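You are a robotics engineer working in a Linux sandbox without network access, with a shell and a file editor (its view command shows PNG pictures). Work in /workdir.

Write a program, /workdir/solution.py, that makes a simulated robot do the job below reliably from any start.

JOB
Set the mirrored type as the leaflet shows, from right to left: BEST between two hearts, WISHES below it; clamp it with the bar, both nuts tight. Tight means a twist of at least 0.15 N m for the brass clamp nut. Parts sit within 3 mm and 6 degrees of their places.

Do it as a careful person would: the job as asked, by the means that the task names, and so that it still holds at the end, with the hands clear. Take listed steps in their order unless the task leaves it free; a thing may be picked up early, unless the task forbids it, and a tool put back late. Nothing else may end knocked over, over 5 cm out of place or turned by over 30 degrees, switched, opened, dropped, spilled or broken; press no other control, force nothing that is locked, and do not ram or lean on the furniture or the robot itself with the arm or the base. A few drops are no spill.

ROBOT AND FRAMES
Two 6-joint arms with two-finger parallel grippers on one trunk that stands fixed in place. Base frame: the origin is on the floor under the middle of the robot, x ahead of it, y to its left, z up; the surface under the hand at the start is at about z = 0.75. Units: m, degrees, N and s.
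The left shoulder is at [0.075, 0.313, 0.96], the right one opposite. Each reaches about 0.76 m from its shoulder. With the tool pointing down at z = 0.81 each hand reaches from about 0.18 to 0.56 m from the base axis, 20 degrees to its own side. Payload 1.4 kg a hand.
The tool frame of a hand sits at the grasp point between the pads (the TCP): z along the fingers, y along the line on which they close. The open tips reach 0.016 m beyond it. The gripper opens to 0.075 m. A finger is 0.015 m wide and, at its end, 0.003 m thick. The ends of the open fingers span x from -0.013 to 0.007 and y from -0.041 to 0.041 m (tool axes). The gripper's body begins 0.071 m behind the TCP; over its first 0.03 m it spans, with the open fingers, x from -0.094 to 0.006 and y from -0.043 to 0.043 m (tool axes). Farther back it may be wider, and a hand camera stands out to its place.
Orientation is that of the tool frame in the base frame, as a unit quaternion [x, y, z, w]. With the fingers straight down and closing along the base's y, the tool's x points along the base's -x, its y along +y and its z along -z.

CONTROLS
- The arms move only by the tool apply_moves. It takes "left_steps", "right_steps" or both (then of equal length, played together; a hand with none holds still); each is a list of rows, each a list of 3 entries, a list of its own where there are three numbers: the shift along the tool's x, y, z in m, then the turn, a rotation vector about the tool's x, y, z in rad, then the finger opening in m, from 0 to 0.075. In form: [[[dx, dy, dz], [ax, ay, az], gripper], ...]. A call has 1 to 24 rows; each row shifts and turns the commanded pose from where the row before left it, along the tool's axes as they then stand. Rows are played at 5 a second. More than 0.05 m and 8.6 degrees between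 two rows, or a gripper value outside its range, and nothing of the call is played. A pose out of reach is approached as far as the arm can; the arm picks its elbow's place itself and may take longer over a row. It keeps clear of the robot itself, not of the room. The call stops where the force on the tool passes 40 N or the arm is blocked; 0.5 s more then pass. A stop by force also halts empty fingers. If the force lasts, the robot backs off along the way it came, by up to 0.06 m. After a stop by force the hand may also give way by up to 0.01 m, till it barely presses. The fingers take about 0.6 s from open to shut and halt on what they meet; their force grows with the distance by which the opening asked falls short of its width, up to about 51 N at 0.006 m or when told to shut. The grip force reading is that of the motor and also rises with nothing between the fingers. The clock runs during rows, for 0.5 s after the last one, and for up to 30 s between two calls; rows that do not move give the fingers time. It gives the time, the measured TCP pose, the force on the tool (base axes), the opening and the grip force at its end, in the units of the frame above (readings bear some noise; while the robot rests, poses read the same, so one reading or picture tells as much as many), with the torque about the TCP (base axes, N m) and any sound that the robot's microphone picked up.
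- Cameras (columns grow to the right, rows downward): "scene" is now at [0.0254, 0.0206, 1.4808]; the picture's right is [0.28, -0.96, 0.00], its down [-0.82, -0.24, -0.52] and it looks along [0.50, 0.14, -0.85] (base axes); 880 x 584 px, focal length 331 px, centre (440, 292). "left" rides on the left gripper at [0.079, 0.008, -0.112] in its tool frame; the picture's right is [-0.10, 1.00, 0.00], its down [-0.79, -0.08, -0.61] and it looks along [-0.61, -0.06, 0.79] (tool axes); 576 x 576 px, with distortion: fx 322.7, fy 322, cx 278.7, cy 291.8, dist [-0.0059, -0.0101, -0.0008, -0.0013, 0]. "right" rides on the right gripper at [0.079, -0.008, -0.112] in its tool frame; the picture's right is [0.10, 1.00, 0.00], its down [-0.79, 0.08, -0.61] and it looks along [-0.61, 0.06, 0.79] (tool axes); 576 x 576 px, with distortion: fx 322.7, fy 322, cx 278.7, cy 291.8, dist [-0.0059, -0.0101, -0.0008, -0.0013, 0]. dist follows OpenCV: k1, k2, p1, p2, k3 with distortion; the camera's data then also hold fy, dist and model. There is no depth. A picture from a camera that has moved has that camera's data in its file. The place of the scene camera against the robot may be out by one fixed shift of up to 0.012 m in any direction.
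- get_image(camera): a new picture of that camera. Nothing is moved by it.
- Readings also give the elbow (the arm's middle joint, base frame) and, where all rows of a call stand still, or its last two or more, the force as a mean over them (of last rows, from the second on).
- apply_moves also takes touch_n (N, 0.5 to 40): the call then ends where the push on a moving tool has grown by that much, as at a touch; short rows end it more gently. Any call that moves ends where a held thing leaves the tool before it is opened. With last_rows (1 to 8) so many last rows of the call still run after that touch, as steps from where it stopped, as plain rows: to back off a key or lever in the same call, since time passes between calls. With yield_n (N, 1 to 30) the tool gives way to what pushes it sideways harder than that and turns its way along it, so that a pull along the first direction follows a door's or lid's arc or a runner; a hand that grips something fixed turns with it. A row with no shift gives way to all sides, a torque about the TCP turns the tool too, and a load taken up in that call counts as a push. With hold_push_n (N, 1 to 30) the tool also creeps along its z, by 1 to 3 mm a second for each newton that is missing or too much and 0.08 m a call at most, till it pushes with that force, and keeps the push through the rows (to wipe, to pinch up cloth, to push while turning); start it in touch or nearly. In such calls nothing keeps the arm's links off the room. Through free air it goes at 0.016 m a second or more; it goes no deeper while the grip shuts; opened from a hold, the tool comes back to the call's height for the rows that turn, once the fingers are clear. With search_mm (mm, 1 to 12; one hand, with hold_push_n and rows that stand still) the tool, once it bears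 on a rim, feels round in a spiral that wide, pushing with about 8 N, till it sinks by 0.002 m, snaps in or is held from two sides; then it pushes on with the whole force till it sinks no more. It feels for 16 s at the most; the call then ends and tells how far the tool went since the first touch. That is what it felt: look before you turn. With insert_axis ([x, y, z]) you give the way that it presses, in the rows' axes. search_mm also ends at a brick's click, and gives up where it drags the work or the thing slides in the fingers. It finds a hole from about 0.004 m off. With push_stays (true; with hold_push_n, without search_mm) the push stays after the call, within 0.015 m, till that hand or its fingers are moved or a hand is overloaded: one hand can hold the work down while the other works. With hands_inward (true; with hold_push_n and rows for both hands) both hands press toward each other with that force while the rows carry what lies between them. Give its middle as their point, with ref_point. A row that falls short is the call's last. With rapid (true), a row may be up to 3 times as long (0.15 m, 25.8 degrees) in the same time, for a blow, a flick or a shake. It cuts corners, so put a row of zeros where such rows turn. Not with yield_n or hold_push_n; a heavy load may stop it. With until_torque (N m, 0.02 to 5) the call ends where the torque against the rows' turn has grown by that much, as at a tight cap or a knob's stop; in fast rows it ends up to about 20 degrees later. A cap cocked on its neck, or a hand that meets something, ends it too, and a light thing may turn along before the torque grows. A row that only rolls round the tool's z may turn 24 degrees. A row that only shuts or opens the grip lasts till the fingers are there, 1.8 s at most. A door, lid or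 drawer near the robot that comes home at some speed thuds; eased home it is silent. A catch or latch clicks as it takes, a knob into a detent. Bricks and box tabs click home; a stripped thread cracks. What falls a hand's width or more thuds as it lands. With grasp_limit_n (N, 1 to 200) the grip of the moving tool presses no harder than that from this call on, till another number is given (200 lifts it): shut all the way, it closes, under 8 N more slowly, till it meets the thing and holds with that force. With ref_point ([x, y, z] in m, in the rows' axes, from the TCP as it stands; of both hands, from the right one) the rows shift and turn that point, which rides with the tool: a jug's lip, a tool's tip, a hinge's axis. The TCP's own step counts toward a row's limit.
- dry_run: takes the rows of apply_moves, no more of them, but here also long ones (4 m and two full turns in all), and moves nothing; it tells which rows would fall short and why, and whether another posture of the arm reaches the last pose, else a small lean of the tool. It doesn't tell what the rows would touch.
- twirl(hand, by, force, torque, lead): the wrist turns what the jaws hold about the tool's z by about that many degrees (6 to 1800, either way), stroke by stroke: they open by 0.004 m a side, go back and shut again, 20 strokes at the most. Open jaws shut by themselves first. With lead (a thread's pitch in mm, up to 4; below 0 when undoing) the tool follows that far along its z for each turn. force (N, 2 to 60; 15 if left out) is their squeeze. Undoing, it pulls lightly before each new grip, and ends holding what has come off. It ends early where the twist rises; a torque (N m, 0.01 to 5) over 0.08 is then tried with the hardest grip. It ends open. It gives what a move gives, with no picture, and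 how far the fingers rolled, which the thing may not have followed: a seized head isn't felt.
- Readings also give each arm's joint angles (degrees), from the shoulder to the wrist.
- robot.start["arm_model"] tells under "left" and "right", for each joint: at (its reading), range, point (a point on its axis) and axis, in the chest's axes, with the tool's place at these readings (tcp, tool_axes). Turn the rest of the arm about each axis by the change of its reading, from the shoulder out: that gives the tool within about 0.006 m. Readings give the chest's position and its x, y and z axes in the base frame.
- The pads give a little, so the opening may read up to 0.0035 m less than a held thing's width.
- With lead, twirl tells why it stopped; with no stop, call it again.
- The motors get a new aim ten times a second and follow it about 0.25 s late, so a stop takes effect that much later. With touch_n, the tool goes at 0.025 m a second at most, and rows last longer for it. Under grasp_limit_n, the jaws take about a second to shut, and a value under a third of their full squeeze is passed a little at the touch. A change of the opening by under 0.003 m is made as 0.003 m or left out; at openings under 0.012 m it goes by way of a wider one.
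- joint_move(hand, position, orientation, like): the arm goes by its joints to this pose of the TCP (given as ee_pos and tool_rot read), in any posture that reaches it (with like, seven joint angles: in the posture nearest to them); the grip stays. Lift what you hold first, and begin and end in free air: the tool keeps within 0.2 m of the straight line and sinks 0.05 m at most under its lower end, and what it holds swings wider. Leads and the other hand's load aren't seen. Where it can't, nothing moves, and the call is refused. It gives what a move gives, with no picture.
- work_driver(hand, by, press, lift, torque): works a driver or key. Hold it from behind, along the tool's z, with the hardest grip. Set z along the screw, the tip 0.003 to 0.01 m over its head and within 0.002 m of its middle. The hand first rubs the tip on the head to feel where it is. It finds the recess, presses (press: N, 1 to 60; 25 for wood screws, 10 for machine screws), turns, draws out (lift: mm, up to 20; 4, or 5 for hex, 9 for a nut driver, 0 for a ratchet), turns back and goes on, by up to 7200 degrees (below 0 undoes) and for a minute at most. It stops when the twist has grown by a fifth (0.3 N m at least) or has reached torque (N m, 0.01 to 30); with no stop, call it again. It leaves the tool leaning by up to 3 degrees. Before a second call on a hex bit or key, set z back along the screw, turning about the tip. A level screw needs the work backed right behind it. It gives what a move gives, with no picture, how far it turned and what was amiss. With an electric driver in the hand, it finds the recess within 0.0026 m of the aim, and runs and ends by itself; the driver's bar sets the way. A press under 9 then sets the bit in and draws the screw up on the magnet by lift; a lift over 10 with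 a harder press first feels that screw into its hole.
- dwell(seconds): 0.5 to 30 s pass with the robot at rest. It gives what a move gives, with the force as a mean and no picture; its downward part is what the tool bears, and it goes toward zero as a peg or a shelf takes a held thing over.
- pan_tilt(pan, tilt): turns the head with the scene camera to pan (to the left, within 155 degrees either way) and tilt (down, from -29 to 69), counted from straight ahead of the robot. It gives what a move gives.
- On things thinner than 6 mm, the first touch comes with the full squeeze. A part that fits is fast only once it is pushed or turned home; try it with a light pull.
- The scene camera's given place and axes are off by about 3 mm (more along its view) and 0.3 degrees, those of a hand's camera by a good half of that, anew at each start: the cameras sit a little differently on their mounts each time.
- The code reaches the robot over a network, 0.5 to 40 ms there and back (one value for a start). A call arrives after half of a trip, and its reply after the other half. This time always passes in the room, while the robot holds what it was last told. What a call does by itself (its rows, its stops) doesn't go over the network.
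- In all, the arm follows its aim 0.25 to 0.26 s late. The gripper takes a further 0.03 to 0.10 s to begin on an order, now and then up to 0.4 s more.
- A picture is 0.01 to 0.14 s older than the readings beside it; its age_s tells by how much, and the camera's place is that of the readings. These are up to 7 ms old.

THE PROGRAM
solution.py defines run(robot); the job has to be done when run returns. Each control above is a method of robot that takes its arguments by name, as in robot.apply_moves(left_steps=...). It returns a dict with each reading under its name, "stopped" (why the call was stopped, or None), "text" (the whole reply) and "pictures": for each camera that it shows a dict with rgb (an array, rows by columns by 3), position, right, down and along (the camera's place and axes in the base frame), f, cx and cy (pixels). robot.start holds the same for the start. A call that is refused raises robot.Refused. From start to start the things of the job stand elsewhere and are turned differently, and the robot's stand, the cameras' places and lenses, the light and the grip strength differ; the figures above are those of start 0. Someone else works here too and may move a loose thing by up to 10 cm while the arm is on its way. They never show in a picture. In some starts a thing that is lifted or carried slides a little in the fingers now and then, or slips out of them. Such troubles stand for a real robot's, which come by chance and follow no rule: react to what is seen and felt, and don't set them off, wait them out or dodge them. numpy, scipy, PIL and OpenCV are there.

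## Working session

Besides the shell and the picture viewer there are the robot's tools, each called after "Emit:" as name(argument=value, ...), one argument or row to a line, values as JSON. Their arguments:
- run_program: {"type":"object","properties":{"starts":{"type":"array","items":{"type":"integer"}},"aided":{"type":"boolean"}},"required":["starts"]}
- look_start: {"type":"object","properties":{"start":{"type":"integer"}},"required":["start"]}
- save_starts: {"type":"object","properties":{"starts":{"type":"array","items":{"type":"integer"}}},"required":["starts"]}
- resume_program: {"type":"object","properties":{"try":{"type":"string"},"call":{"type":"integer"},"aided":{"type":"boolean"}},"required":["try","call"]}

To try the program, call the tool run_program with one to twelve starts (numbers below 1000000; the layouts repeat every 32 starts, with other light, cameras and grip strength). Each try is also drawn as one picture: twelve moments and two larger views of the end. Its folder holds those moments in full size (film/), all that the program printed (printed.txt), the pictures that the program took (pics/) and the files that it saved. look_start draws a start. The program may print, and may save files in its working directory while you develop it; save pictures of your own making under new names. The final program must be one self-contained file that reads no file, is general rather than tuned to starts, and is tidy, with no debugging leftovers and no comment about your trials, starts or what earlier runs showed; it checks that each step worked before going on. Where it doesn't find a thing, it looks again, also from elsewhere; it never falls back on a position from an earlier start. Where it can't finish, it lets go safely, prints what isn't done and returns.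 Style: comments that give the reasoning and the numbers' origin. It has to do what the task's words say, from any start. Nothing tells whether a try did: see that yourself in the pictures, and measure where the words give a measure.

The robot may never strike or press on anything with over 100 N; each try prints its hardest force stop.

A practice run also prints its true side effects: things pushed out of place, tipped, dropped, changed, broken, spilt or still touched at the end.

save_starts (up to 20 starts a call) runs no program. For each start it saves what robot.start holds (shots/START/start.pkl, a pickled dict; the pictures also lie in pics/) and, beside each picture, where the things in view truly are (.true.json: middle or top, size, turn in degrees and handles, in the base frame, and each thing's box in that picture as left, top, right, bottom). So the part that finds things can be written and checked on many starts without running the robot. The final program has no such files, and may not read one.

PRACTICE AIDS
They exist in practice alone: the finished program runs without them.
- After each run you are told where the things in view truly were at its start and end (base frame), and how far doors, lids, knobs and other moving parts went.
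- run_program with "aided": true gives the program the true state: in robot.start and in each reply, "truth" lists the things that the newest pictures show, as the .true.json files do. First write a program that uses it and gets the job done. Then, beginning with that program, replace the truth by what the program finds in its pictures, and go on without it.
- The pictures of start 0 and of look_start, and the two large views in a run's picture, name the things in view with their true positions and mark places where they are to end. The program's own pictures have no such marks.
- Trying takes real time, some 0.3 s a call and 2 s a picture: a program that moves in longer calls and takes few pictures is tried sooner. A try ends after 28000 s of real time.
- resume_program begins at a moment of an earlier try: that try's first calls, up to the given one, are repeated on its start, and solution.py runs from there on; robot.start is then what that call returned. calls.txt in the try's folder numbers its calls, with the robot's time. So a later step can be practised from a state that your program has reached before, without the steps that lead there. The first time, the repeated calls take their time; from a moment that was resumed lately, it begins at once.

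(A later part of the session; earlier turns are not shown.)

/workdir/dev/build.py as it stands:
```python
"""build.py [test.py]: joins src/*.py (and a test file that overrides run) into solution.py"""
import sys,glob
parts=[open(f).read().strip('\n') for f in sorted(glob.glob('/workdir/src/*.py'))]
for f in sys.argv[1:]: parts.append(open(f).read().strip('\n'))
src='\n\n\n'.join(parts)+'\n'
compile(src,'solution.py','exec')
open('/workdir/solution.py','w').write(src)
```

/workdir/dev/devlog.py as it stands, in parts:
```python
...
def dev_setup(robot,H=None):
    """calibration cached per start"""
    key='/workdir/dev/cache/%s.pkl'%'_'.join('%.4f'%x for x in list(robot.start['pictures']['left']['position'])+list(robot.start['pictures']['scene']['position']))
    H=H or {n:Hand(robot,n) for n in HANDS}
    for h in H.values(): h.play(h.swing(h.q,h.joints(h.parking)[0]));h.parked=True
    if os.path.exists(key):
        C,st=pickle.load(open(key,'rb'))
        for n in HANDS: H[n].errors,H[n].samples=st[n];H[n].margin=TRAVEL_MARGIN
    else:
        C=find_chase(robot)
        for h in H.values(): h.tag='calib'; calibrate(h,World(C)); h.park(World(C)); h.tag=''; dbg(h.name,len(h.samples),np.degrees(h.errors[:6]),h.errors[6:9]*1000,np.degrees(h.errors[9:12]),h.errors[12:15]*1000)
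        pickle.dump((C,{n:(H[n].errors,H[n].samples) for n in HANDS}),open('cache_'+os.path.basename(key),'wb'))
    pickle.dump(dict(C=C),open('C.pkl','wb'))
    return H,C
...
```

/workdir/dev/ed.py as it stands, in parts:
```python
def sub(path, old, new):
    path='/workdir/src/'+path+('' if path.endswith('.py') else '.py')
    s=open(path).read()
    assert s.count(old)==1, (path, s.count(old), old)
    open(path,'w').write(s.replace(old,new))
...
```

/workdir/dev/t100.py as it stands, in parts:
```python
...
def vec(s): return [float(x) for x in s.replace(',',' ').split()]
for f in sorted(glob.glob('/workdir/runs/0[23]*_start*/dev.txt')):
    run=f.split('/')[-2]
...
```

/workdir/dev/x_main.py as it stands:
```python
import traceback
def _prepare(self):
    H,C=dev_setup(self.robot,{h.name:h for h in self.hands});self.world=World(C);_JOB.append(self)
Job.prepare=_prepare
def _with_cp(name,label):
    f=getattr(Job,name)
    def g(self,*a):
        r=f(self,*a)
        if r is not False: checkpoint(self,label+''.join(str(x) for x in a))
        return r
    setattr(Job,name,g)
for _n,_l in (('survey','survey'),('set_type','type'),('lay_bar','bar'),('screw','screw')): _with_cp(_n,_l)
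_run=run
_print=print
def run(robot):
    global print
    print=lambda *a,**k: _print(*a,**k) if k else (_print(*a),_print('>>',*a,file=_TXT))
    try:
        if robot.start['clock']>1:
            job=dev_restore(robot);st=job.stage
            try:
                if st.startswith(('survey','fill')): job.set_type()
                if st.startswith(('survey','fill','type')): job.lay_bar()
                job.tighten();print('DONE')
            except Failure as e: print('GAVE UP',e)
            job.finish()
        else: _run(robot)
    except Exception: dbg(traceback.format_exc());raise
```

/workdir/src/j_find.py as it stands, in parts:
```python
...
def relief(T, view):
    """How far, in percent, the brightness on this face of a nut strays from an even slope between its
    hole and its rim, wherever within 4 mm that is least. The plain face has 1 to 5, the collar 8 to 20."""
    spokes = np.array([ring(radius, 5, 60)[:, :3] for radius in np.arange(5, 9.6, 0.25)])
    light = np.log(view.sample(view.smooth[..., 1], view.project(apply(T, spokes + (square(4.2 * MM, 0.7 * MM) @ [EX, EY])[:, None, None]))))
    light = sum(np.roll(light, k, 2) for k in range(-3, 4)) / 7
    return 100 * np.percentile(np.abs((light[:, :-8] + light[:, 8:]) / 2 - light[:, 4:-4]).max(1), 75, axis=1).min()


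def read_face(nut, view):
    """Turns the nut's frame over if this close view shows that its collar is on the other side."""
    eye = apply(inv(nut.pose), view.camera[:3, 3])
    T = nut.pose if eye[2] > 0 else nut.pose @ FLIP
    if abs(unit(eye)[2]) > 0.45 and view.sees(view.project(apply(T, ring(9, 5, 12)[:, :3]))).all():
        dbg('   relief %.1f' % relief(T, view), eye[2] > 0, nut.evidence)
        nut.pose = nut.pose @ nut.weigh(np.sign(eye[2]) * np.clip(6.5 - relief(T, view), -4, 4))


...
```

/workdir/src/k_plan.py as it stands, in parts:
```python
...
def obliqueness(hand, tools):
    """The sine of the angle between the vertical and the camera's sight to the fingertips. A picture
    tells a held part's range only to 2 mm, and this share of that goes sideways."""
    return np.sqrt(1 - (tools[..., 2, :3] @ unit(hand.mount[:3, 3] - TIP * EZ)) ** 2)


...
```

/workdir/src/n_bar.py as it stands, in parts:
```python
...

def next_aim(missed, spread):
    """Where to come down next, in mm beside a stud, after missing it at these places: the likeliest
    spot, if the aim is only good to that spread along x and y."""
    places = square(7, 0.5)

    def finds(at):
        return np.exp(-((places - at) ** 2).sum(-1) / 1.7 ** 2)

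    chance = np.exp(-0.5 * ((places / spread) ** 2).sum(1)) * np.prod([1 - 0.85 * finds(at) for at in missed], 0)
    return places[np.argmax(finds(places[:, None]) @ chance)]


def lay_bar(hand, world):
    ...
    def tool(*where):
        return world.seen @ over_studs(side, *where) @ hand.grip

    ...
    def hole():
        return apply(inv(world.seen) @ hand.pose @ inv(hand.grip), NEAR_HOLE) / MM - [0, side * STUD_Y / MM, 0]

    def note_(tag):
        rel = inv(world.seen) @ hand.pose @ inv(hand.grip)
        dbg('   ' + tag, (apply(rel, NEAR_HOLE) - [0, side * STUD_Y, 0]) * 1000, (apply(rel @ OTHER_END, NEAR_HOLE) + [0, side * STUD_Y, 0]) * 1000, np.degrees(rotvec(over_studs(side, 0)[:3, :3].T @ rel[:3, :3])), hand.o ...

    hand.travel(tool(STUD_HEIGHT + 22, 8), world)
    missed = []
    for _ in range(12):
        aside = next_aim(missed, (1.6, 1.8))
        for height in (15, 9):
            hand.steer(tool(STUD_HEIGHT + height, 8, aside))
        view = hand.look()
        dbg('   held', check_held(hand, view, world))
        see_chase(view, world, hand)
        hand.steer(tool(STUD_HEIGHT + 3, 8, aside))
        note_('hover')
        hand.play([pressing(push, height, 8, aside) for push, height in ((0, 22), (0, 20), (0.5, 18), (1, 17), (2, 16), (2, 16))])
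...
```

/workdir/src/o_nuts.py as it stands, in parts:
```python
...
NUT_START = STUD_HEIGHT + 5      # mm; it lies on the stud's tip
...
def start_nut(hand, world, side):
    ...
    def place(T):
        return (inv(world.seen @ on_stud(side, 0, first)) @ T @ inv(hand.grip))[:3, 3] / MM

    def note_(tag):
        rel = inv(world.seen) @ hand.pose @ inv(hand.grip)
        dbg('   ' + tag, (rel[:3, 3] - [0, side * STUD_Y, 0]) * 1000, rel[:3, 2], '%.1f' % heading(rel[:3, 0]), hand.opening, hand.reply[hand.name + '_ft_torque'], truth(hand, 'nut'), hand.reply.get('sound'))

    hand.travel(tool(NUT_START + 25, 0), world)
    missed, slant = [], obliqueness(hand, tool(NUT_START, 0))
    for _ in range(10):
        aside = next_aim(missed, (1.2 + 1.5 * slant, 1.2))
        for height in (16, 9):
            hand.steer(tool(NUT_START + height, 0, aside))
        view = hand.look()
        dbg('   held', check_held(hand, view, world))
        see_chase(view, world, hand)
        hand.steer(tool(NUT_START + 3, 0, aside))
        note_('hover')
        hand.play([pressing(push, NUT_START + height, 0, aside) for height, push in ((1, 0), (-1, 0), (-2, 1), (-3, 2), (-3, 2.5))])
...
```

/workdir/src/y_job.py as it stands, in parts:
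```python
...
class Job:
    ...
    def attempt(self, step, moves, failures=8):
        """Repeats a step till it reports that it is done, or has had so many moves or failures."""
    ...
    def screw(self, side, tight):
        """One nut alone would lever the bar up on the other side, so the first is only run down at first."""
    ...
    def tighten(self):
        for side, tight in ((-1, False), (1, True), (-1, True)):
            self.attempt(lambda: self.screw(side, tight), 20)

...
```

```bash
cd /workdir && ls -la runs/*/views.pkl | awk '{print $5/1e6,$9}' | tail -50; ls -la /tmp/*.pkl; for s in 2 19 50 36 8 31 22 10 24; do echo == $s; grep "relief\|FAIL\|changed\|FLIPPED\|START\|^## \|NUTS" runs/035_start$s/dev.txt | cut -c1-150 | sed 's/cost.*up/up/; s/w 24.0//; s/array//g' | tr '\n' '|' | sed 's/   / /g' ; echo; done | cut -c1-2200
```

```text
19.2557 runs/006_start0/views.pkl
16.1759 runs/006_start13/views.pkl
17.6289 runs/006_start19/views.pkl
15.9539 runs/006_start2/views.pkl
8.61256 runs/007_start0/views.pkl
37.1709 runs/011_start0/views.pkl
19.7618 runs/012_start18/views.pkl
9.1213 runs/014_start0/views.pkl
17.2682 runs/014_start1/views.pkl
18.1539 runs/014_start10/views.pkl
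15.5323 runs/014_start13/views.pkl
16.6565 runs/014_start14/views.pkl
16.3754 runs/014_start2/views.pkl
10.7631 runs/014_start3/views.pkl
20.0843 runs/014_start4/views.pkl
17.6398 runs/014_start5/views.pkl
17.2072 runs/014_start6/views.pkl
18.2698 runs/014_start7/views.pkl
17.2396 runs/014_start8/views.pkl
21.4368 runs/015_start0/views.pkl
18.3835 runs/015_start14/views.pkl
15.5988 runs/015_start7/views.pkl
5.38751 runs/018_start0/views.pkl
6.20161 runs/019_start0/views.pkl
7.06294 runs/020_start0/views.pkl
7.32831 runs/021_start0/views.pkl
7.12637 runs/022_start0/views.pkl
4.52347 runs/023_start0/views.pkl
0.8812 runs/024_start0/views.pkl
1.42349 runs/025_start0/views.pkl
5.6155 runs/026_start0/views.pkl
14.8696 runs/028_start18/views.pkl
21.4228 runs/028_start22/views.pkl
17.7685 runs/028_start4/views.pkl
25.8034 runs/030_start4/views.pkl
23.9726 runs/030_start6/views.pkl
25.2756 runs/031_start16/views.pkl
29.5554 runs/031_start4/views.pkl
2.6521 runs/034_start54/views.pkl
18.9771 runs/035_start10/views.pkl
21.4445 runs/035_start19/views.pkl
17.1 runs/035_start2/views.pkl
25.7461 runs/035_start22/views.pkl
28.5568 runs/035_start24/views.pkl
22.9982 runs/035_start31/views.pkl
18.2493 runs/035_start36/views.pkl
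28.2238 runs/035_start50/views.pkl
21.8138 runs/035_start8/views.pkl
-rw-r--r-- 1 agent agent     4499 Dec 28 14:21 /tmp/cache_0.1591_0.4962_1.1099_0.0254_0.0206_1.4808.pkl
-rw-r--r-- 1 agent agent 25397385 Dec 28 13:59 /tmp/fits.pkl
-rw-r--r-- 1 agent agent 37169082 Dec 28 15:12 /tmp/glyphs.pkl
-rw-r--r-- 1 agent agent 10803458 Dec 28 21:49 /tmp/nutheld.pkl
-rw-r--r-- 1 agent agent   188865 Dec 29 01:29 /tmp/spans.pkl
-rw-r--r-- 1 agent agent    52415 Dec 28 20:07 /tmp/t62.pkl
-rw-r--r-- 1 agent agent   113390 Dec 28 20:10 /tmp/t64.pkl
-rw-r--r-- 1 agent agent   113390 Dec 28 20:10 /tmp/t64r.pkl
-rw-r--r-- 1 agent agent    19174 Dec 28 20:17 /tmp/t69.pkl
== 2
NUTS [(([ -79., -163., -9.]), ([0., 1., 0.])), (([ -38., -228., -7.]), ([0., 0., 1.]))] variant 1|## nut right up [ 0.  0. -1.] z [ 0.5  -0. -0.87]  ('stop', ([-120., 60.]), ([ 0.  , -0.98, -0.17|## nut left up [-0.  1.  0.] z [ 0.17 -0. -0.98]  ('stop', ([-180.,  -60.]), ([0.  , 0.5 , 0.87])) | changed: the nut lies otherwise than it seemed|## nut left up [-0.  1.  0.] z [-0.5 0. -0.87]  ('stop', ([-180., 30.]), ([0.  , 0.5 , 0.87])) |FLIPPED [([-175, 31, -16], 180, 20.0), ([-77, -162, -9], 90, 90.0)]|START -1 |## nut right up [0. 0. 1.] z [-0. -0. -1.]  home t=149| relief 8.3 True 0.0| changed: the nut lies otherwise than it seemed|## nut left up [0. 1. 0.] z [-0.64 -0. -0.77]  ('stop', ([-120.,  -60.]), ([0.  , 0.5 , 0.87])) t=1| relief 1.0 True 0.0| relief 1.3 True 4.0|## nut right up [-0.  0.  1.] z [ 0.  0. -1.]  home t=184| relief 1.7 True 6.0|STARTED -1 [([-175, 31, -16], 180, 20.0), ([0, -108, 20], 0, 136.0)]|START 1 blind|## nut right up [-0. -0. -1.] z [ 0.5 0. -0.87]  ('stop', ([-120., 60.]), ([-0.85, -0.49, -0.17|## nut left up [-0.  1.  0.] z [-0.5 0. -0.87]  ('stop', ([-120.,  0.]), ([0.  , 0.5 , 0.87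])) |## nut left up [0. 0. 1.] z [ 0.  0. -1.]  home t=259|STARTED 1 [([0, 108, 20], 0, 0.0), ([0, -108, 20], 0, 136.0)]|
== 19
NUTS [(([  71., -339., -9.]), ([0., 1., 0.])), (([-127., -272.,  -16.]), ([-0.,  0.,  1.]))] variant 1|## nut right up [-0.  0. -1.] z [ 0.5 0. -0.87]  ('stop', ([-120., 90.]), ([-0.25,  0.95, -0.17| FAIL: the nut isn't where it should be|FLIPPED [([72, -342, -9], 90, -4.0), ([-137, 98, -9], 90, 151.0)]|START -1 |## nut left up [ 0. -1.  0.] z [-0.5 0. -0.87]  ('stop', ([-180.,  -60.]), ([ 0.  , -0.5 ,  0.87]| relief 10.0 False 0.0| changed: the nut lies otherwise than it seemed|## nut right up [-0. -1.  0.] z [-0.5  -0. -0.87]  ('stop', ([-180.,  0.]), ([ 0.  , -0.5 ,  0.87| relief 1.8 True 3.5061893463134766| relief 0.7 True 6.0|## nut right up [0. 0. 1.] z [-0.17  0. -0.98]  home t=189| relief 1.3 True 6.0|STARTED -1 [([72, -342, -9], 90, -4.0), ([0, -108, 21], 0, 22.0)]|START 1 blind|## nut right up [0. 1. 0.] z [ 0.17  0.26 -0.95]  ('stop', ([-120., 30.]), ([-0.13,  0.48,  0.87]))|## nut left up [0. 0. 1.] z [-0.17  0. -0.98]  home t=234|STARTED 1 [([0, 108, 20], 0, -24.0), ([0, -108, 21], 0, 22.0)]|
== 50
NUTS [(([  75., -269., -7.]), ([0., 0., 1.])), (([  -4., -275., -7.]), ([0., 0., 1.]))] variant 0|START -1 |## nut right up [0. 0. 1.] z [-0.34 -0. -0.94]  home t=79| relief 1.1 True 0.0|STARTED -1 [([0, -108, 20], 0, 15.0), ([73, -268, -7], 0, -2.0)]|## nut right up [ 0.  0. -1.] z [ 0.5  -0. -0.87]  ('stop', ([-120.,  0.]), ([ 0.85,  0.49, -0.17|## nut left up [0. 1. 0.] z [-0.5  -0. -0.87]  ('stop', ([-180., 60.]), ([0.  , 0.5 , 0.87])) t=1|FLIPPED []|START 1 |## nut left up [-0.  0.  1.] z [-0.5 0. -0.87]  home t=198| relief 10.0 True 0.0| changed: the nut lies otherwise than it seemed|## nut right up [ 0.  0. -1.] z [ 0.5  -0. -0.87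]  ('stop', ([-120.,  0.]), ([ 0.  , -0.98, -0.17| relief 5.2 False 3.5062131881713867| FAIL: the nut isn't where it should be|## nut left up [-0. -0.  1.] z [-0.5  -0. -0.87]  home t=254| relief 5.2 True 0.0| FAIL: the nut slides over the thread, so it is upside down| relief 4.6 False 6.0|## nut right up [-0.  0. -1.] z [ 0.5  -0. -0.87]  ('stop', ([-120.,  0.]), ([ 0.95, -0.25, -0.17| relief 4.3 False 4.142796516418457| relief 8.6 False 1.9213848114013672|## nut left up [0. 1. 0.] z [-0.64 -0. -0.77]  ('stop', ([-180.,  0.]), ([0.  , 0.34, 0.94])) t=3| relief 1.2 True 4.061853408813477| relief 0.7 True 6.0|## nut left up [0. 0. 1.] z [-0.5 0. -0.87]  home t=407| relief 0.6 True 6.0|STARTED 1 [([0, -108, 20], 0, 15.0), ([0, 108, 20], 0, -1.0)]|
== 36
NUTS [(([-193., -242.,  -16.]), ([-0.,  0.,  1.])), (([ -34., -316., -7.]), ([-0.,  0.,  1.]))] variant 1|## nut right up [-0.  0. -1.] z [ 0.5 0. -0.87]  ('stop', ([-120.,  120.]), ([-0.85,  0.49, -0.17|## nut left up [-0.  1.  0.] z [-0.5 0. -0.87]  ('stop', ([-180., 90.]), ([0.  , 0.5 , 0.87])) | changed: the nut lies otherwise than it seemed|## nut left up [-0.  1.  0.] z [ 0.17 -0. -0.98]  ('stop', ([-120.,  -60.]), ([0.  , 0.5 , 0.87])) |FLIPPED [([-35, -314, -7], 0, -178.0), ([-120, -60, -16], 180, -100.0)]|START -1 |## nut right up [-0.  0.  1.] z [-0.34 -0. -0.94]  home t=140| relief 8.7 True 0.0| changed: the nut lies otherwise than it seemed|## nut right up [-0.  0.  1.] z [-0.34 -0. -0.94]  home t=149| relief 0.6 True 0.0|STARTED -1 [([0, -108, 21], 0, -154.0), ([-120, -60, -16], 180, -100.0)]|START 1 blind|## nut left up [ 0. -0. -1.] z [ 0.5  -0. -0.87]  ('stop', ([-120.,  -60.]), ([-0.95,  0.25, -0.17]|## nut right up [-0.  1.  0.] z [-0.5 0. -0.87]  ('stop', ([-180.,  0.]), ([0.  , 0.5 , 0.87]))|## nut left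 up [0. 0. 1.] z [-0.17  0. -0.98]  home t=297|STARTED 1 [([0, -108, 21], 0, -154.0), ([0, 108, 20], 0, -57.0)]|
== 8
NUTS [(([  68., -310., -7.]), ([-0.,  0.,  1.])), (([-154., -178.,  -16.]), ([-0.,  0.,  1.]))] variant 1|## nut right up [-0.  0. -1.] z [ 0.64  0. -0.77]  ('stop', ([-180., 90.]), ([-1.,  0., -0.])) t=|## nut left up [-0.  1.  0.] z [-0.5 0. -0.87]  ('stop', ([-180., 90.]), ([0.  , 0.5 , 0.87])) |FLIPPED [([-152, -176, -16], 0, -1.0), ([-178, 92, -16], 180, -89.0)]|START -1 |## nut right up [-0.  0.  1.] z [-0.17 -0. -0.98]  home t=135| relief 6.7 True 0.0| changed: the nut lies otherwise than it seemed|## nut right up [-0.  0.  1.] z [-0.17 -0. -0.98]  home t=145| relief 1.2 True 0.0|STARTED -1 [([0, -108, 20], 0, -30.0), ([-178, 92, -16], 180, -89.0)]|START 1 blind|## nut left up [-0.  0. -1.] z [ 0.5 0. -0.87]  ('stop', ([-180., -150.]), ([-0.7 ,  0.7 , -0.17]|## nut right up [-0.  1.  0.] z [-0.5 0. -0.87]  ('stop', ([-120.,  0.]), ([0.  , 0.5 , 0.87]))|## nut left up [-0.  0.  1.] z [-0.17 -0. -0.98]  home t=266| FAIL: the nut isn't where it should be|## nut left up [0. 0. 1.] z [-0.17  0. -0.98]  home t=318| relief 1.0 True 0.0|STARTED 1 [([0, -108, 20], 0, -30.0), ([0, 108, 20], 0, -128.0)]|
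== 31
NUTS [(([ 0., -343.,  -11.]), ([ 0.  , -0.46,  0.89])), (([-140., -286.,  -16.]), ([-0.,  0.,  1.]))] variant 0|START -1 |## nut right up [-0.  0.  1.] z [-0.17 -0. -0.98]  home t=76| relief 2.0 True 0.0| FAIL: the nut didn't go onto its stud| relief 1.5 True 4.0|## nut right up [0. 0. 1.] z [-0.17  0. -0.98]  home t=305| relief 1.5 True 6.0|STARTED -1 [([1, -341, -13], 24, -106.0), ([0, -108, 20], 0, 108.0)]|START 1 |## nut right up [ 0. -0.46  0.89] z [ 0.05  0. -1.  ]  ('stop', ([-180.,  0.]), ([ 0.  , -0.17,| relief 1.4 True 0.0| relief 1.7 True 4.0|## nut left up [-0.  0.  1.] z [-0.17 -0. -0.98]  home t=355| relief 2.0 True 6.0|STARTED 1 [([0, 108, 20], 0, 41.0), ([0, -108, 20], 0, 108.0)]|
== 22
NUTS [(([  14., -297., -7.]), ([0., 0., 1.])), (([ 104., -258., -7.]), ([ 0., -0.,  1.]))] variant 1|## nut right up [ 0.  0. -1.] z [-0. -0. -1.]  ('stop', ([-180.,  0.]), ([-0.,  0., -1.])) t=73|## nut right up [ 0.  0. -1.] z [ 0.5  -0. -0.87]  ('stop', ([-180.,  210.]), ([ 0.7 ,  0.7 , -0.17|## nut left up [0. 1. 0.] z [-0.5  -0. -0.87]  ('stop', ([-180.,  0.]), ([0.  , 0.5 , 0.87])) t=1|FLIPPED [([-173, -1, -16], 180, -161.0), ([100, -257, -7], 0, 23.0)]|START -1 |## nut right up [0. 0. 1.] z [-0.  0. -1.]  home t=155| relief 3.4 True 0.0| FAIL: the nut slides over the thread, so it is upside down| relief 2.5 False 4.898144245147705|## nut right up [ 0. -0.  1.] z [-0.34 -0. -0.94]  home t=217| relief 0.4 True 0.0|STARTED -1 []|START 1 blind|## nut right up [-0.  0. -1.] z [ 0.5 0. -0.87]  ('stop', ([-180.,  210.]), ([-0.7 ,  0.7 , -0.17|## nut left up [-0.  1.  0.] z [-0.5 0. -0.87]  ('stop', ([-180.,  0.]), ([0.  , 0.5 , 0.87])) |## nut right up [0. 0. 1.] z [-0.34  0. -0.94]  home t=291| FAIL: the nut isn't where it should be|## nut right up [-0.  0.  1.] z [-0.34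  0. -0.94]  home t=346| relief 0.3 True 0.0|STARTED 1 [([0, 108, 20], 0, 54.0), ([0, -108, 20], 0, -54.0)]|
== 10
NUTS [(([-207., -168.,  -16.]), ([0., 0., 1.])), (([-123., -195.,  -16.]), ([-0., -0.,  1.]))] variant 1|## nut right up [ 0.  0. -1.] z [ 0.5  -0. -0.87]  ('stop', ([-150.,  150.]), ([ 0.7 , -0.7 , -0.17| FAIL: the nut isn't where it should be|FLIPPED [([-121, -196, -16], 0, 132.0), ([-168, 147, -9], 90, 0.0)]|START -1 |## nut right up [-0. -0.  1.] z [-0.34  0. -0.94]  home t=145| relief 0.9 True 0.0|STARTED -1 [([0, -108, 20], 0, 167.0), ([-168, 147, -9], 90, 0.0)]|START 1 blind|## nut right up [0. 1. 0.] z [-0.64 -0. -0.77]  ('stop', ([-120.,  0.]), ([0.  , 0.34, 0.94])) t=|## nut left up [0. 0. 1.] z [-0.17  0. -0.98]  home t=204|STARTED 1 [([0, -108, 20], 0, 167.0), ([0, 108, 20], 0, 21.0)]|
== 24
NUTS [(([ -92., -167.,  -16.]), ([-0., -0.,  1.])), (([  -9., -346.,  -16.]), ([-0., -0.,  1.]))] variant 0|START -1 |## nut right up [-0. -0.  1.] z [-0.17 -0. -0.98]  home t=88| relief 1.1 True 0.0|STARTED -1 [([-91, -166, -16], 0, -64.0), ([0, -108, 21], 0, -30.0)]|## nut right up [-0.  0. -1.] z [ 0.5 0. -0.87]  ('stop', ([-180.,  210.]), ([-0.85, -0.49, -0.17|## nut left up [-0.  1.  0.] z [ 0.48  0.26 -0.84]  ('stop', ([-180.,  -60.]), ([-0.09,  0.33,  0.94]|FLIPPED []|START 1 |## nut left up [0. 0. 1.] z [-0.  0. -1.]  home t=187| relief 5.0 True 0.0| FAIL: the nut slides over the thread, so it is upside down| relief 6.3 False 6.0|## nut left up [-0.  0. -1.] z [ 0.5 0. -0.87]  ('stop', ([-120.,  -90.]), ([-0.25, -0.95, -0.17]| relief 3.3 False 5.795055389404297| relief 7.7 False 2.562713146209717|## nut right up [-0.  1.  0.] z [-0.77  0. -0.64]  ('stop', ([-120., -0.]), ([0.  , 0.34, 0.94]))| relief 2.8 True 3.752689838409424| FAIL: the nut isn't where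 it should be|## nut left up [-0. -0.  1.] z [ 0. -0. -1.]  home t=328| relief 2.7 True 0.0|STARTED 1 [([0, 108, 20], 0, -59.0), ([0, -108, 21], 0, -30.0)]|
```

```bash
cd /workdir && sed -i 's#runs/0\[23\]\*_start#runs/0[2-9]*_start#' dev/t100.py && python3 dev/t100.py 35 | cut -c5-; grep -A8 "t=266" runs/035_start8/dev.txt | cut -c1-200;  grep -A8 "t=291" runs/035_start22/dev.txt | cut -c1-200; grep -A24 "t=76" runs/035_start31/dev.txt | cut -c1-200
```

```text
10 r 0 hd-104 land  -0.8   1.0  28.1 |  1  4 26 t0   | forth   3.1  -4.3  27.7 |  7 -4 26 t1   | rise 9.9 34
10 r 1 hd-105 land  -0.1  -2.4  20.2 |  0  0 21 t0   | forth   0.9  -3.3  20.0 |  0  0 20 t0   | rise 0.9 20
10 l 0 hd-119 land  -0.8   0.9  25.6 | -2  1 26 t0   | forth  -0.8   0.5  20.5 |  0  0 20 t0   | rise 0.8 20
18 r 0 hd -89 land   0.3  -1.1  25.9 |  3 -2 26 t0   | forth  -1.2  -4.0  25.1 | -3  1 26 t0   | rise 15.8 40
18 r 1 hd -90 land  -2.5   1.9  21.8 |  0  0 21 t0   | forth   0.9  -2.6  21.0 |  0  0 20 t0   | rise 0.8 20
18 l 0 hd-164 land  -2.0   0.2  19.1 |  0  0 20 t0   | forth   0.8   2.8  17.4 |  0  0 20 t0   | rise 9.2 20
18 l 0 hd-165 land  -1.7   0.3  14.9 |  0  0 20 t0   | forth   0.7   3.0  11.8 |  0  0 20 t0   | rise 8.5 20
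18 l 0 hd-165 land   2.1  -0.5  25.5 |  0  0 20 t0   | forth  -1.0  -2.5  24.8 |  0  0 20 t0   | rise 12.8 20
18 l 1 hd-164 land  -1.1  -0.3  25.2 |  0  0 20 t0   | forth   1.0   3.6  13.0 |  0  0 20 t0   | rise 7.2 20
19 r 0 hd -89 land  -0.1   0.4  27.6 |  1  1 26 t1   | forth  -2.6  -0.1  22.7 |  0  0 21 t0   | rise 0.9 21
19 l 0 hd-134 land   0.2  -1.2  25.6 |  0  0 21 t0   | forth  -0.6  -1.8  20.5 |  0  0 21 t0   | rise 1.4 21
2  r 0 hd-104 land  -1.4   0.4  21.8 |  0  0 21 t0   | forth  -3.2  -0.5  20.9 |  0  0 20 t0   | rise 1.0 20
2  l 0 hd-149 land  -1.2   0.3  21.3 |  0  0 20 t0   | forth  -0.5  -0.7  20.7 |  0  0 20 t0   | rise 1.1 20
22 r 0 hd-119 land  -0.3   0.9  17.8 | -1  0 18 t180 | forth  -3.9  -0.9  12.2 |    ?   | rise 7.5 20
22 r 0 hd-105 land   0.3  -1.3  21.1 |    ?   | forth  -3.4  -2.1  20.3 |    ?   | rise 1.8 
22 r 0 hd-105 land   0.9  -0.1  20.4 |  0  0 20 t0   | forth  -0.5  -1.1  20.4 |  0  0 20 t0   | rise 2.3 20
24 r 0 hd -59 land   0.1  -0.3  26.6 | -2 -2 26 t0   | forth  -0.9  -0.6  21.3 |  0  0 21 t0   | rise 1.3 21
24 l 0 hd-135 land  -1.7  -0.1  18.0 |  0  0 21 t0   | forth  -3.6  -1.6  13.6 |  0  0 21 t0   | rise 8.6 21
24 l 0 hd-134 land  -0.3   1.4  20.3 |  0  0 21 t0   | forth  -2.2  -2.0  20.0 |  0  0 21 t0   | rise 1.6 21
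31 r 0 hd -90 land  -0.8   0.2  26.3 |  2  1 26 t1   | forth  -2.7  -0.7  25.9 | -3  0 26 t1   | rise 11.0 36
31 r 1 hd -90 land  -1.3   0.3  25.7 |  3  0 26 t1   | forth  -2.8   0.2  25.2 | -3  2 26 t1   | rise 11.3 36
31 r 2 hd -89 land  -1.0  -1.4  24.3 |  1 -2 26 t1   | forth  -3.2   0.6  24.5 | -4  2 26 t1   | rise 16.0 41
31 r 3 hd -90 land   0.2   1.5  26.8 |  3  2 26 t1   | forth  -2.5  -1.6  26.5 | -2 -1 26 t1   | rise 12.2 37
31 r 4 hd -90 land   0.7  -1.6  27.1 |  4  0 26 t1   | forth  -5.2  -0.7  27.1 | -4  0 26 t1   | rise 13.2 38
31 r 5 hd -90 land  -0.1   3.2  26.7 |  3  5 26 t0   | forth  -1.2  -2.9  27.6 | -1 -2 26 t0   | rise 12.3 38
31 r 6 hd -90 land   1.1  -0.5  27.4 |  4  2 26 t0   | forth  -4.0  -1.0  26.4 | -3 -2 26 t0   | rise 12.9 37
31 r 7 hd -89 land   0.6  -1.9  27.0 |  4  0 26 t1   | forth  -3.4   1.4  27.2 | -2  1 26 t0   | rise 12.2 37
31 r 8 hd -90 land   1.1   1.4  26.8 |  5  2 26 t0   | forth  -1.6  -1.4  26.7 | -1 -1 26 t0   | rise 11.0 37
31 r 9 hd -89 land  -0.4  -2.5  26.4 |  4 -2 26 t1   | forth  -5.7   2.1  26.5 | -3  1 26 t0   | rise 12.2 37
31 r 0 hd -89 land  -0.9   0.7  25.8 |  3  0 26 t1   | forth  -0.4  -0.2  20.7 |  0  0 20 t0   | rise 0.6 20
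31 l 0 hd-134 land   1.4  -0.1  25.8 |  0  0 20 t0   | forth   2.0  -2.2  25.7 |  0  0 20 t0   | rise 15.4 20
31 l 1 hd-134 land  -0.6  -1.1  20.6 |  0  0 20 t0   | forth  -0.9  -1.9  20.6 |  0  0 20 t0   | rise 0.6 20
36 r 0 hd -89 land  -0.9  -0.6  27.0 |  2  1 26 t1   | forth  -0.1  -6.4  26.7 |  1 -6 26 t1   | rise 12.4 37
36 r 1 hd -89 land   0.3   2.7  27.9 |  3  3 26 t1   | forth   2.5  -6.5  28.3 |  4 -8 26 t1   | rise 10.6 36
36 r 2 hd -90 land  -0.6   0.6  25.8 |  2  0 26 t1   | forth  -0.1  -2.5  25.2 | -1 -1 26 t0   | rise 11.4 36
36 r 3 hd -90 land   0.8  -2.0  25.1 |  4 -1 26 t1   | forth  -0.8  -5.5  24.4 | -1 -5 26 t0   | rise 11.1 36
36 r 4 hd -90 land   0.5   1.5  24.8 |  3  1 26 t0   | forth   2.9  -6.3  24.5 |  3 -6 26 t0   | rise 12.3 37
36 r 5 hd -90 land  -0.5  -3.2  24.8 |  3 -3 26 t1   | forth   0.6  -0.8  19.4 |  0  0 21 t0   | rise 1.0 21
36 l 0 hd-135 land  -0.5  -1.4  20.9 |  0  0 21 t0   | forth   0.1  -1.0  20.5 |  0  0 20 t0   | rise 1.4 20
50 r 0 hd -90 land  -0.7  -0.1  24.6 | -1  2 26 t1   | forth  -0.2  -3.0  24.0 | -1 -4 26 t0   | rise 10.7 35
50 r 1 hd -90 land  -0.6   1.2  24.5 | -1  2 26 t0   | forth  -0.8  -3.0  24.0 | -1 -5 26 t0   | rise 14.2 39
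50 r 2 hd -90 land  -0.5  -2.8  23.8 | -1 -2 26 t1   | forth   0.7  -0.2  18.5 |  0  0 20 t0   | rise 0.1 20
50 l 0 hd-165 land  -0.1  -1.2  25.4 |  2  0 26 t179 | forth  -0.3  -2.5  25.6 |  1 -5 26 t179 | rise 9.1 34
50 l 1 hd-164 land   1.2   0.4  25.2 |  2  0 26 t179 | forth   1.6  -1.5  25.4 |  2 -5 26 t178 | rise 14.0 39
50 l 2 hd-165 land  -2.2  -0.1  24.7 | -1  0 26 t179 | forth  -0.9   3.8  13.7 |  0  0 20 t0   | rise 8.8 22
50 l 0 hd-165 land  -0.3  -0.4  20.3 |  0  0 21 t0   | forth  -1.1  -0.3  20.1 |  0  0 20 t0   | rise 1.2 20
8  r 0 hd -75 land  -0.3   0.7  24.6 |  0 -4 26 t1   | forth  -2.9   5.7  24.6 | -2  6 26 t1   | rise 13.2 38
8  r 1 hd -74 land  -0.2  -1.0  23.2 |  1 -5 26 t1   | forth  -6.7   4.6  23.6 | -5  4 26 t1   | rise 11.7 37
8  r 2 hd -75 land   0.1  -0.2  26.9 |  1 -3 26 t1   | forth  -5.1   4.8  26.3 | -2  4 26 t1   | rise 12.2 36
8  r 3 hd -74 land  -0.8   2.4  26.6 | -1  1 26 t1   | forth  -2.7   1.2  21.0 |  0  0 20 t0   | rise 1.4 20
8  l 0 hd-135 land   0.7  -0.2  26.7 |  2 -1 26 t2   | forth  -1.9  -3.4  21.9 |  0  0 20 t0   | rise 0.1 20
## nut left cost 2.80 at [-121.   -1.  -16.] up [-0.  0.  1.] z [-0.17 -0.   -0.98] w 24.0 home t=266
   FAIL: the nut isn't where it should be
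   found [('nut', '0.82', [-119, -82])]
   chase [1.41 0.   0.69] 1.00 581 1
   chase [ 1.17 -0.79  0.45] 1.00 596 1
   chase [1.76 2.9  0.44] 0.86 250 5
   see nut ['0.00', '0.00', '0.00', '0.00'] 13.2 [ 0.01 -0.04  1.  ] True
   chase [1.5  2.87 0.5 ] 0.87 250 1
   chase [ 0.13 -1.    0.1 ] 1.00 596 1
## nut right cost 3.41 at [-173.    1.  -16.] up [0. 0. 1.] z [-0.34  0.   -0.94] w 24.0 home t=291
   (blind)
   reached [ 0.26  1.52 -1.19]
   opening 0.0
   FAIL: the nut isn't where it should be
   found [('nut', '0.75', [-225, 33])]
   chase [ 0.14  2.36 -1.7 ] 0.85 602 1
   chase [ 0.87  3.07 -1.66] 0.80 358 1
   chase [ 0.2   2.38 -1.59] 0.99 230 1
## nut right cost 2.71 at [-140. -286.  -16.] up [-0.  0.  1.] z [-0.17 -0.   -0.98] w 24.0 home t=76
   relief 2.0 True 0.0
   reached [-0.82  0.33 -0.54]
   took 0.72 [-1.09  1.55 -1.5 ] 0.0 0.0222
   first stroke 270 150 0.3364150189536483
   held 0.7201672433679354
   chase [-1.14 -1.05  0.77] 0.76 206 1
   hover [ 0.43 -1.2  29.94] [0. 0. 1.] -90.5 0.0222 [-0.06, 0.0, -0.06] [([1, -340, -13], 25, -106.0), ([3, -107, 30], 1, -75.0)] None
   land [-0.84  0.2  26.32] [-0.  0.  1.] -90.1 0.0222 [0.01, 0.02, -0.02] [([1, -340, -13], 25, -106.0), ([2, -107, 26], 1, -75.0)] None
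   forth [-2.69 -0.71 25.86] [0.   0.01 1.  ] 120.9 0.0222 [-0.01, -0.04, 0.05] [([1, -340, -13], 25, -106.0), ([-3, -108, 26], 1, 136.0)] None
   pull [-5.76 -1.25 36.85] [0.02 0.01 1.  ] 121.2 0.0222 [0.0, 0.0, 0.03] [([1, -340, -13], 25, -106.0), ([-6, -109, 36], 2, 137.0)] None
   aim [0. 0.] [-0.2  -0.84]
   held 0.7063667820069203
   chase [-0.17 -2.05  1.15] 0.77 209 1
   hover [-0.12 -0.12 29.59] [-0. -0.  1.] -89.8 0.0222 [-0.02, 0.03, -0.03] [([1, -340, -13], 25, -106.0), ([3, -107, 29], 1, -74.0)] None
   land [-1.34  0.31 25.7 ] [0.01 0.   1.  ] -90.0 0.0222 [0.01, 0.06, 0.04] [([1, -340, -13], 25, -106.0), ([3, -108, 26], 1, -74.0)] None
   forth [-2.8   0.24 25.24] [0.01 0.   1.  ] 120.2 0.0222 [0.06, -0.02, 0.06] [([1, -340, -13], 25, -106.0), ([-3, -106, 26], 1, 136.0)] None
   pull [-4.88 -1.13 36.55] [0.03 0.01 1.  ] 119.9 0.0222 [0.0, -0.02, 0.0] [([1, -340, -13], 25, -106.0), ([-5, -108, 36], 2, 136.0)] None
   aim [1.  0.5] [-0.31 -1.34]
   held 0.7199711649365628
   chase [-1.53 -1.97  1.99] 0.79 206 1
   hover [-0.22 -1.54 25.54] [ 0.01 -0.    1.  ] -90.0 0.0222 [-0.06, 0.02, 0.02] [([1, -340, -13], 25, -106.0), ([1, -110, 26], 1, -74.0)] None
   land [-1.   -1.35 24.28] [-0. -0.  1.] -89.9 0.0222 [0.04, -0.02, 0.04] [([1, -340, -13], 25, -106.0), ([1, -110, 26], 1, -74.0)] None
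   forth [-3.25  0.57 24.52] [0. 0. 1.] 120.4 0.0222 [0.0, -0.02, 0.03] [([1, -340, -13], 25, -106.0), ([-4, -106, 26], 1, 136.0)] None
   pull [-4.73  0.48 40.52] [ 0. -0.  1.] 120.5 0.0222 [0.02, 0.01, -0.02] [([1, -340, -13], 25, -106.0), ([-6, -106, 41], 1, 136.0)] None
```

```bash
cd /workdir && cat > dev/t113.py <<'EOF'
import re,glob,collections,numpy as np
D=collections.defaultdict(list)
for f in sorted(glob.glob('/workdir/runs/03[235]_start*/dev.txt')):
    run=f.split('/')[-2][:3];hd=None
    for l in open(f):
        if l.startswith('## ') and 'cost' in l: w=l.split();hd=('block',w[3]) if w[2]=='block' else (w[1],w[2])
        m=re.match(r'\s+took \S+ \[(.*?)\]',l)
        if m and hd: D[(run=='035',)+hd].append([float(x) for x in m[1].split()])
for k,v in sorted(D.items()):
    v=np.array(v);print(k,len(v),v.mean(0).round(2),v.std(0).round(2))
EOF
python3 dev/t113.py
```

```text
(False, 'bar', 'left') 15 [ 1.38 -0.22 -2.02] [1.64 0.68 1.02]
(False, 'bar', 'right') 4 [ 0.39  0.24 -1.68] [1.8  0.67 1.  ]
(False, 'block', 'left') 167 [-0.27  0.06 -0.05] [1.31 0.76 1.26]
(False, 'block', 'right') 207 [-0.42  0.38  0.13] [1.33 0.98 1.18]
(False, 'nut', 'left') 15 [-0.65  0.05 -0.45] [0.76 0.69 1.19]
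(False, 'nut', 'right') 34 [-0.71  0.36 -0.39] [1.28 1.05 1.14]
(True, 'nut', 'left') 27 [-0.18  0.26 -0.43] [1.29 0.57 1.26]
(True, 'nut', 'right') 33 [ 0.   -0.18 -0.96] [1.61 1.17 1.45]
```

```bash
cd /workdir && cat > /tmp/e3.py <<'EOF'
import sys; sys.path.insert(0,'/workdir/dev')
from ed import *
f='n_bar.py'
sub(f,'''def next_aim(missed, spread):
    """Where to come down next, in mm beside a stud, after missing it at these places: the likeliest
    spot, if the aim is only good to that spread along x and y."""''','''def next_aim(missed):
    """Where to come down next, in mm beside a stud, after missing it at these places: the likeliest
    spot, as the pictures give the aim only to about 2 mm."""''')
sub(f,"((places / spread) ** 2).sum(1))","((places / 2.0) ** 2).sum(1))")
sub(f,"next_aim(missed, (1.6, 1.8))","next_aim(missed)")
f='o_nuts.py'
sub(f,'''    missed, slant = [], obliqueness(hand, tool(NUT_START, 0))
    for _ in range(10):
        aside = next_aim(missed, (1.2 + 1.5 * slant, 1.2))''','''    missed = []
    for _ in range(14):
        aside = next_aim(missed)''')
f='j_find.py'
sub(f,"The plain face has 1 to 5, the collar 8 to 20.","The plain face mostly has under 2, the collar\n    3 to 20, by where the light comes from.")
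sub(f,"np.clip(6.5 - relief(T, view), -4, 4))","np.clip(3 * np.log(3.5 / relief(T, view)), -4, 4))")
f='y_job.py'
sub(f,"self.attempt(lambda: self.screw(side, tight), 20)","self.attempt(lambda: self.screw(side, tight), 35, 10)")
EOF
python3 /tmp/e3.py && python3 dev/build.py dev/devlog.py dev/x_main.py && cat dev/sum.sh dev/keep.sh; sh dev/keep.sh; cp -r src /tmp/src_ctx12a
```

```text
#!/bin/sh
# sum.sh RUNPREFIX : counts per start
for d in /workdir/runs/$1*; do f=$d/dev.txt; echo "$(basename $d) moves $(grep -c '^##' $f) tries $(grep -c verdict $f) set $(grep -c SET $f) changed $(grep -c changed $f) fail $(grep -c FAIL $f) $(tail -1 $f | cut -c1-80)"; done
for f in /workdir/runs/*/cache_*.pkl; do [ $f -nt /workdir/dev/cache.stamp ] && b=$(basename $f) && cp $f /workdir/dev/cache/${b#cache_}; done; touch /workdir/dev/cache.stamp
```

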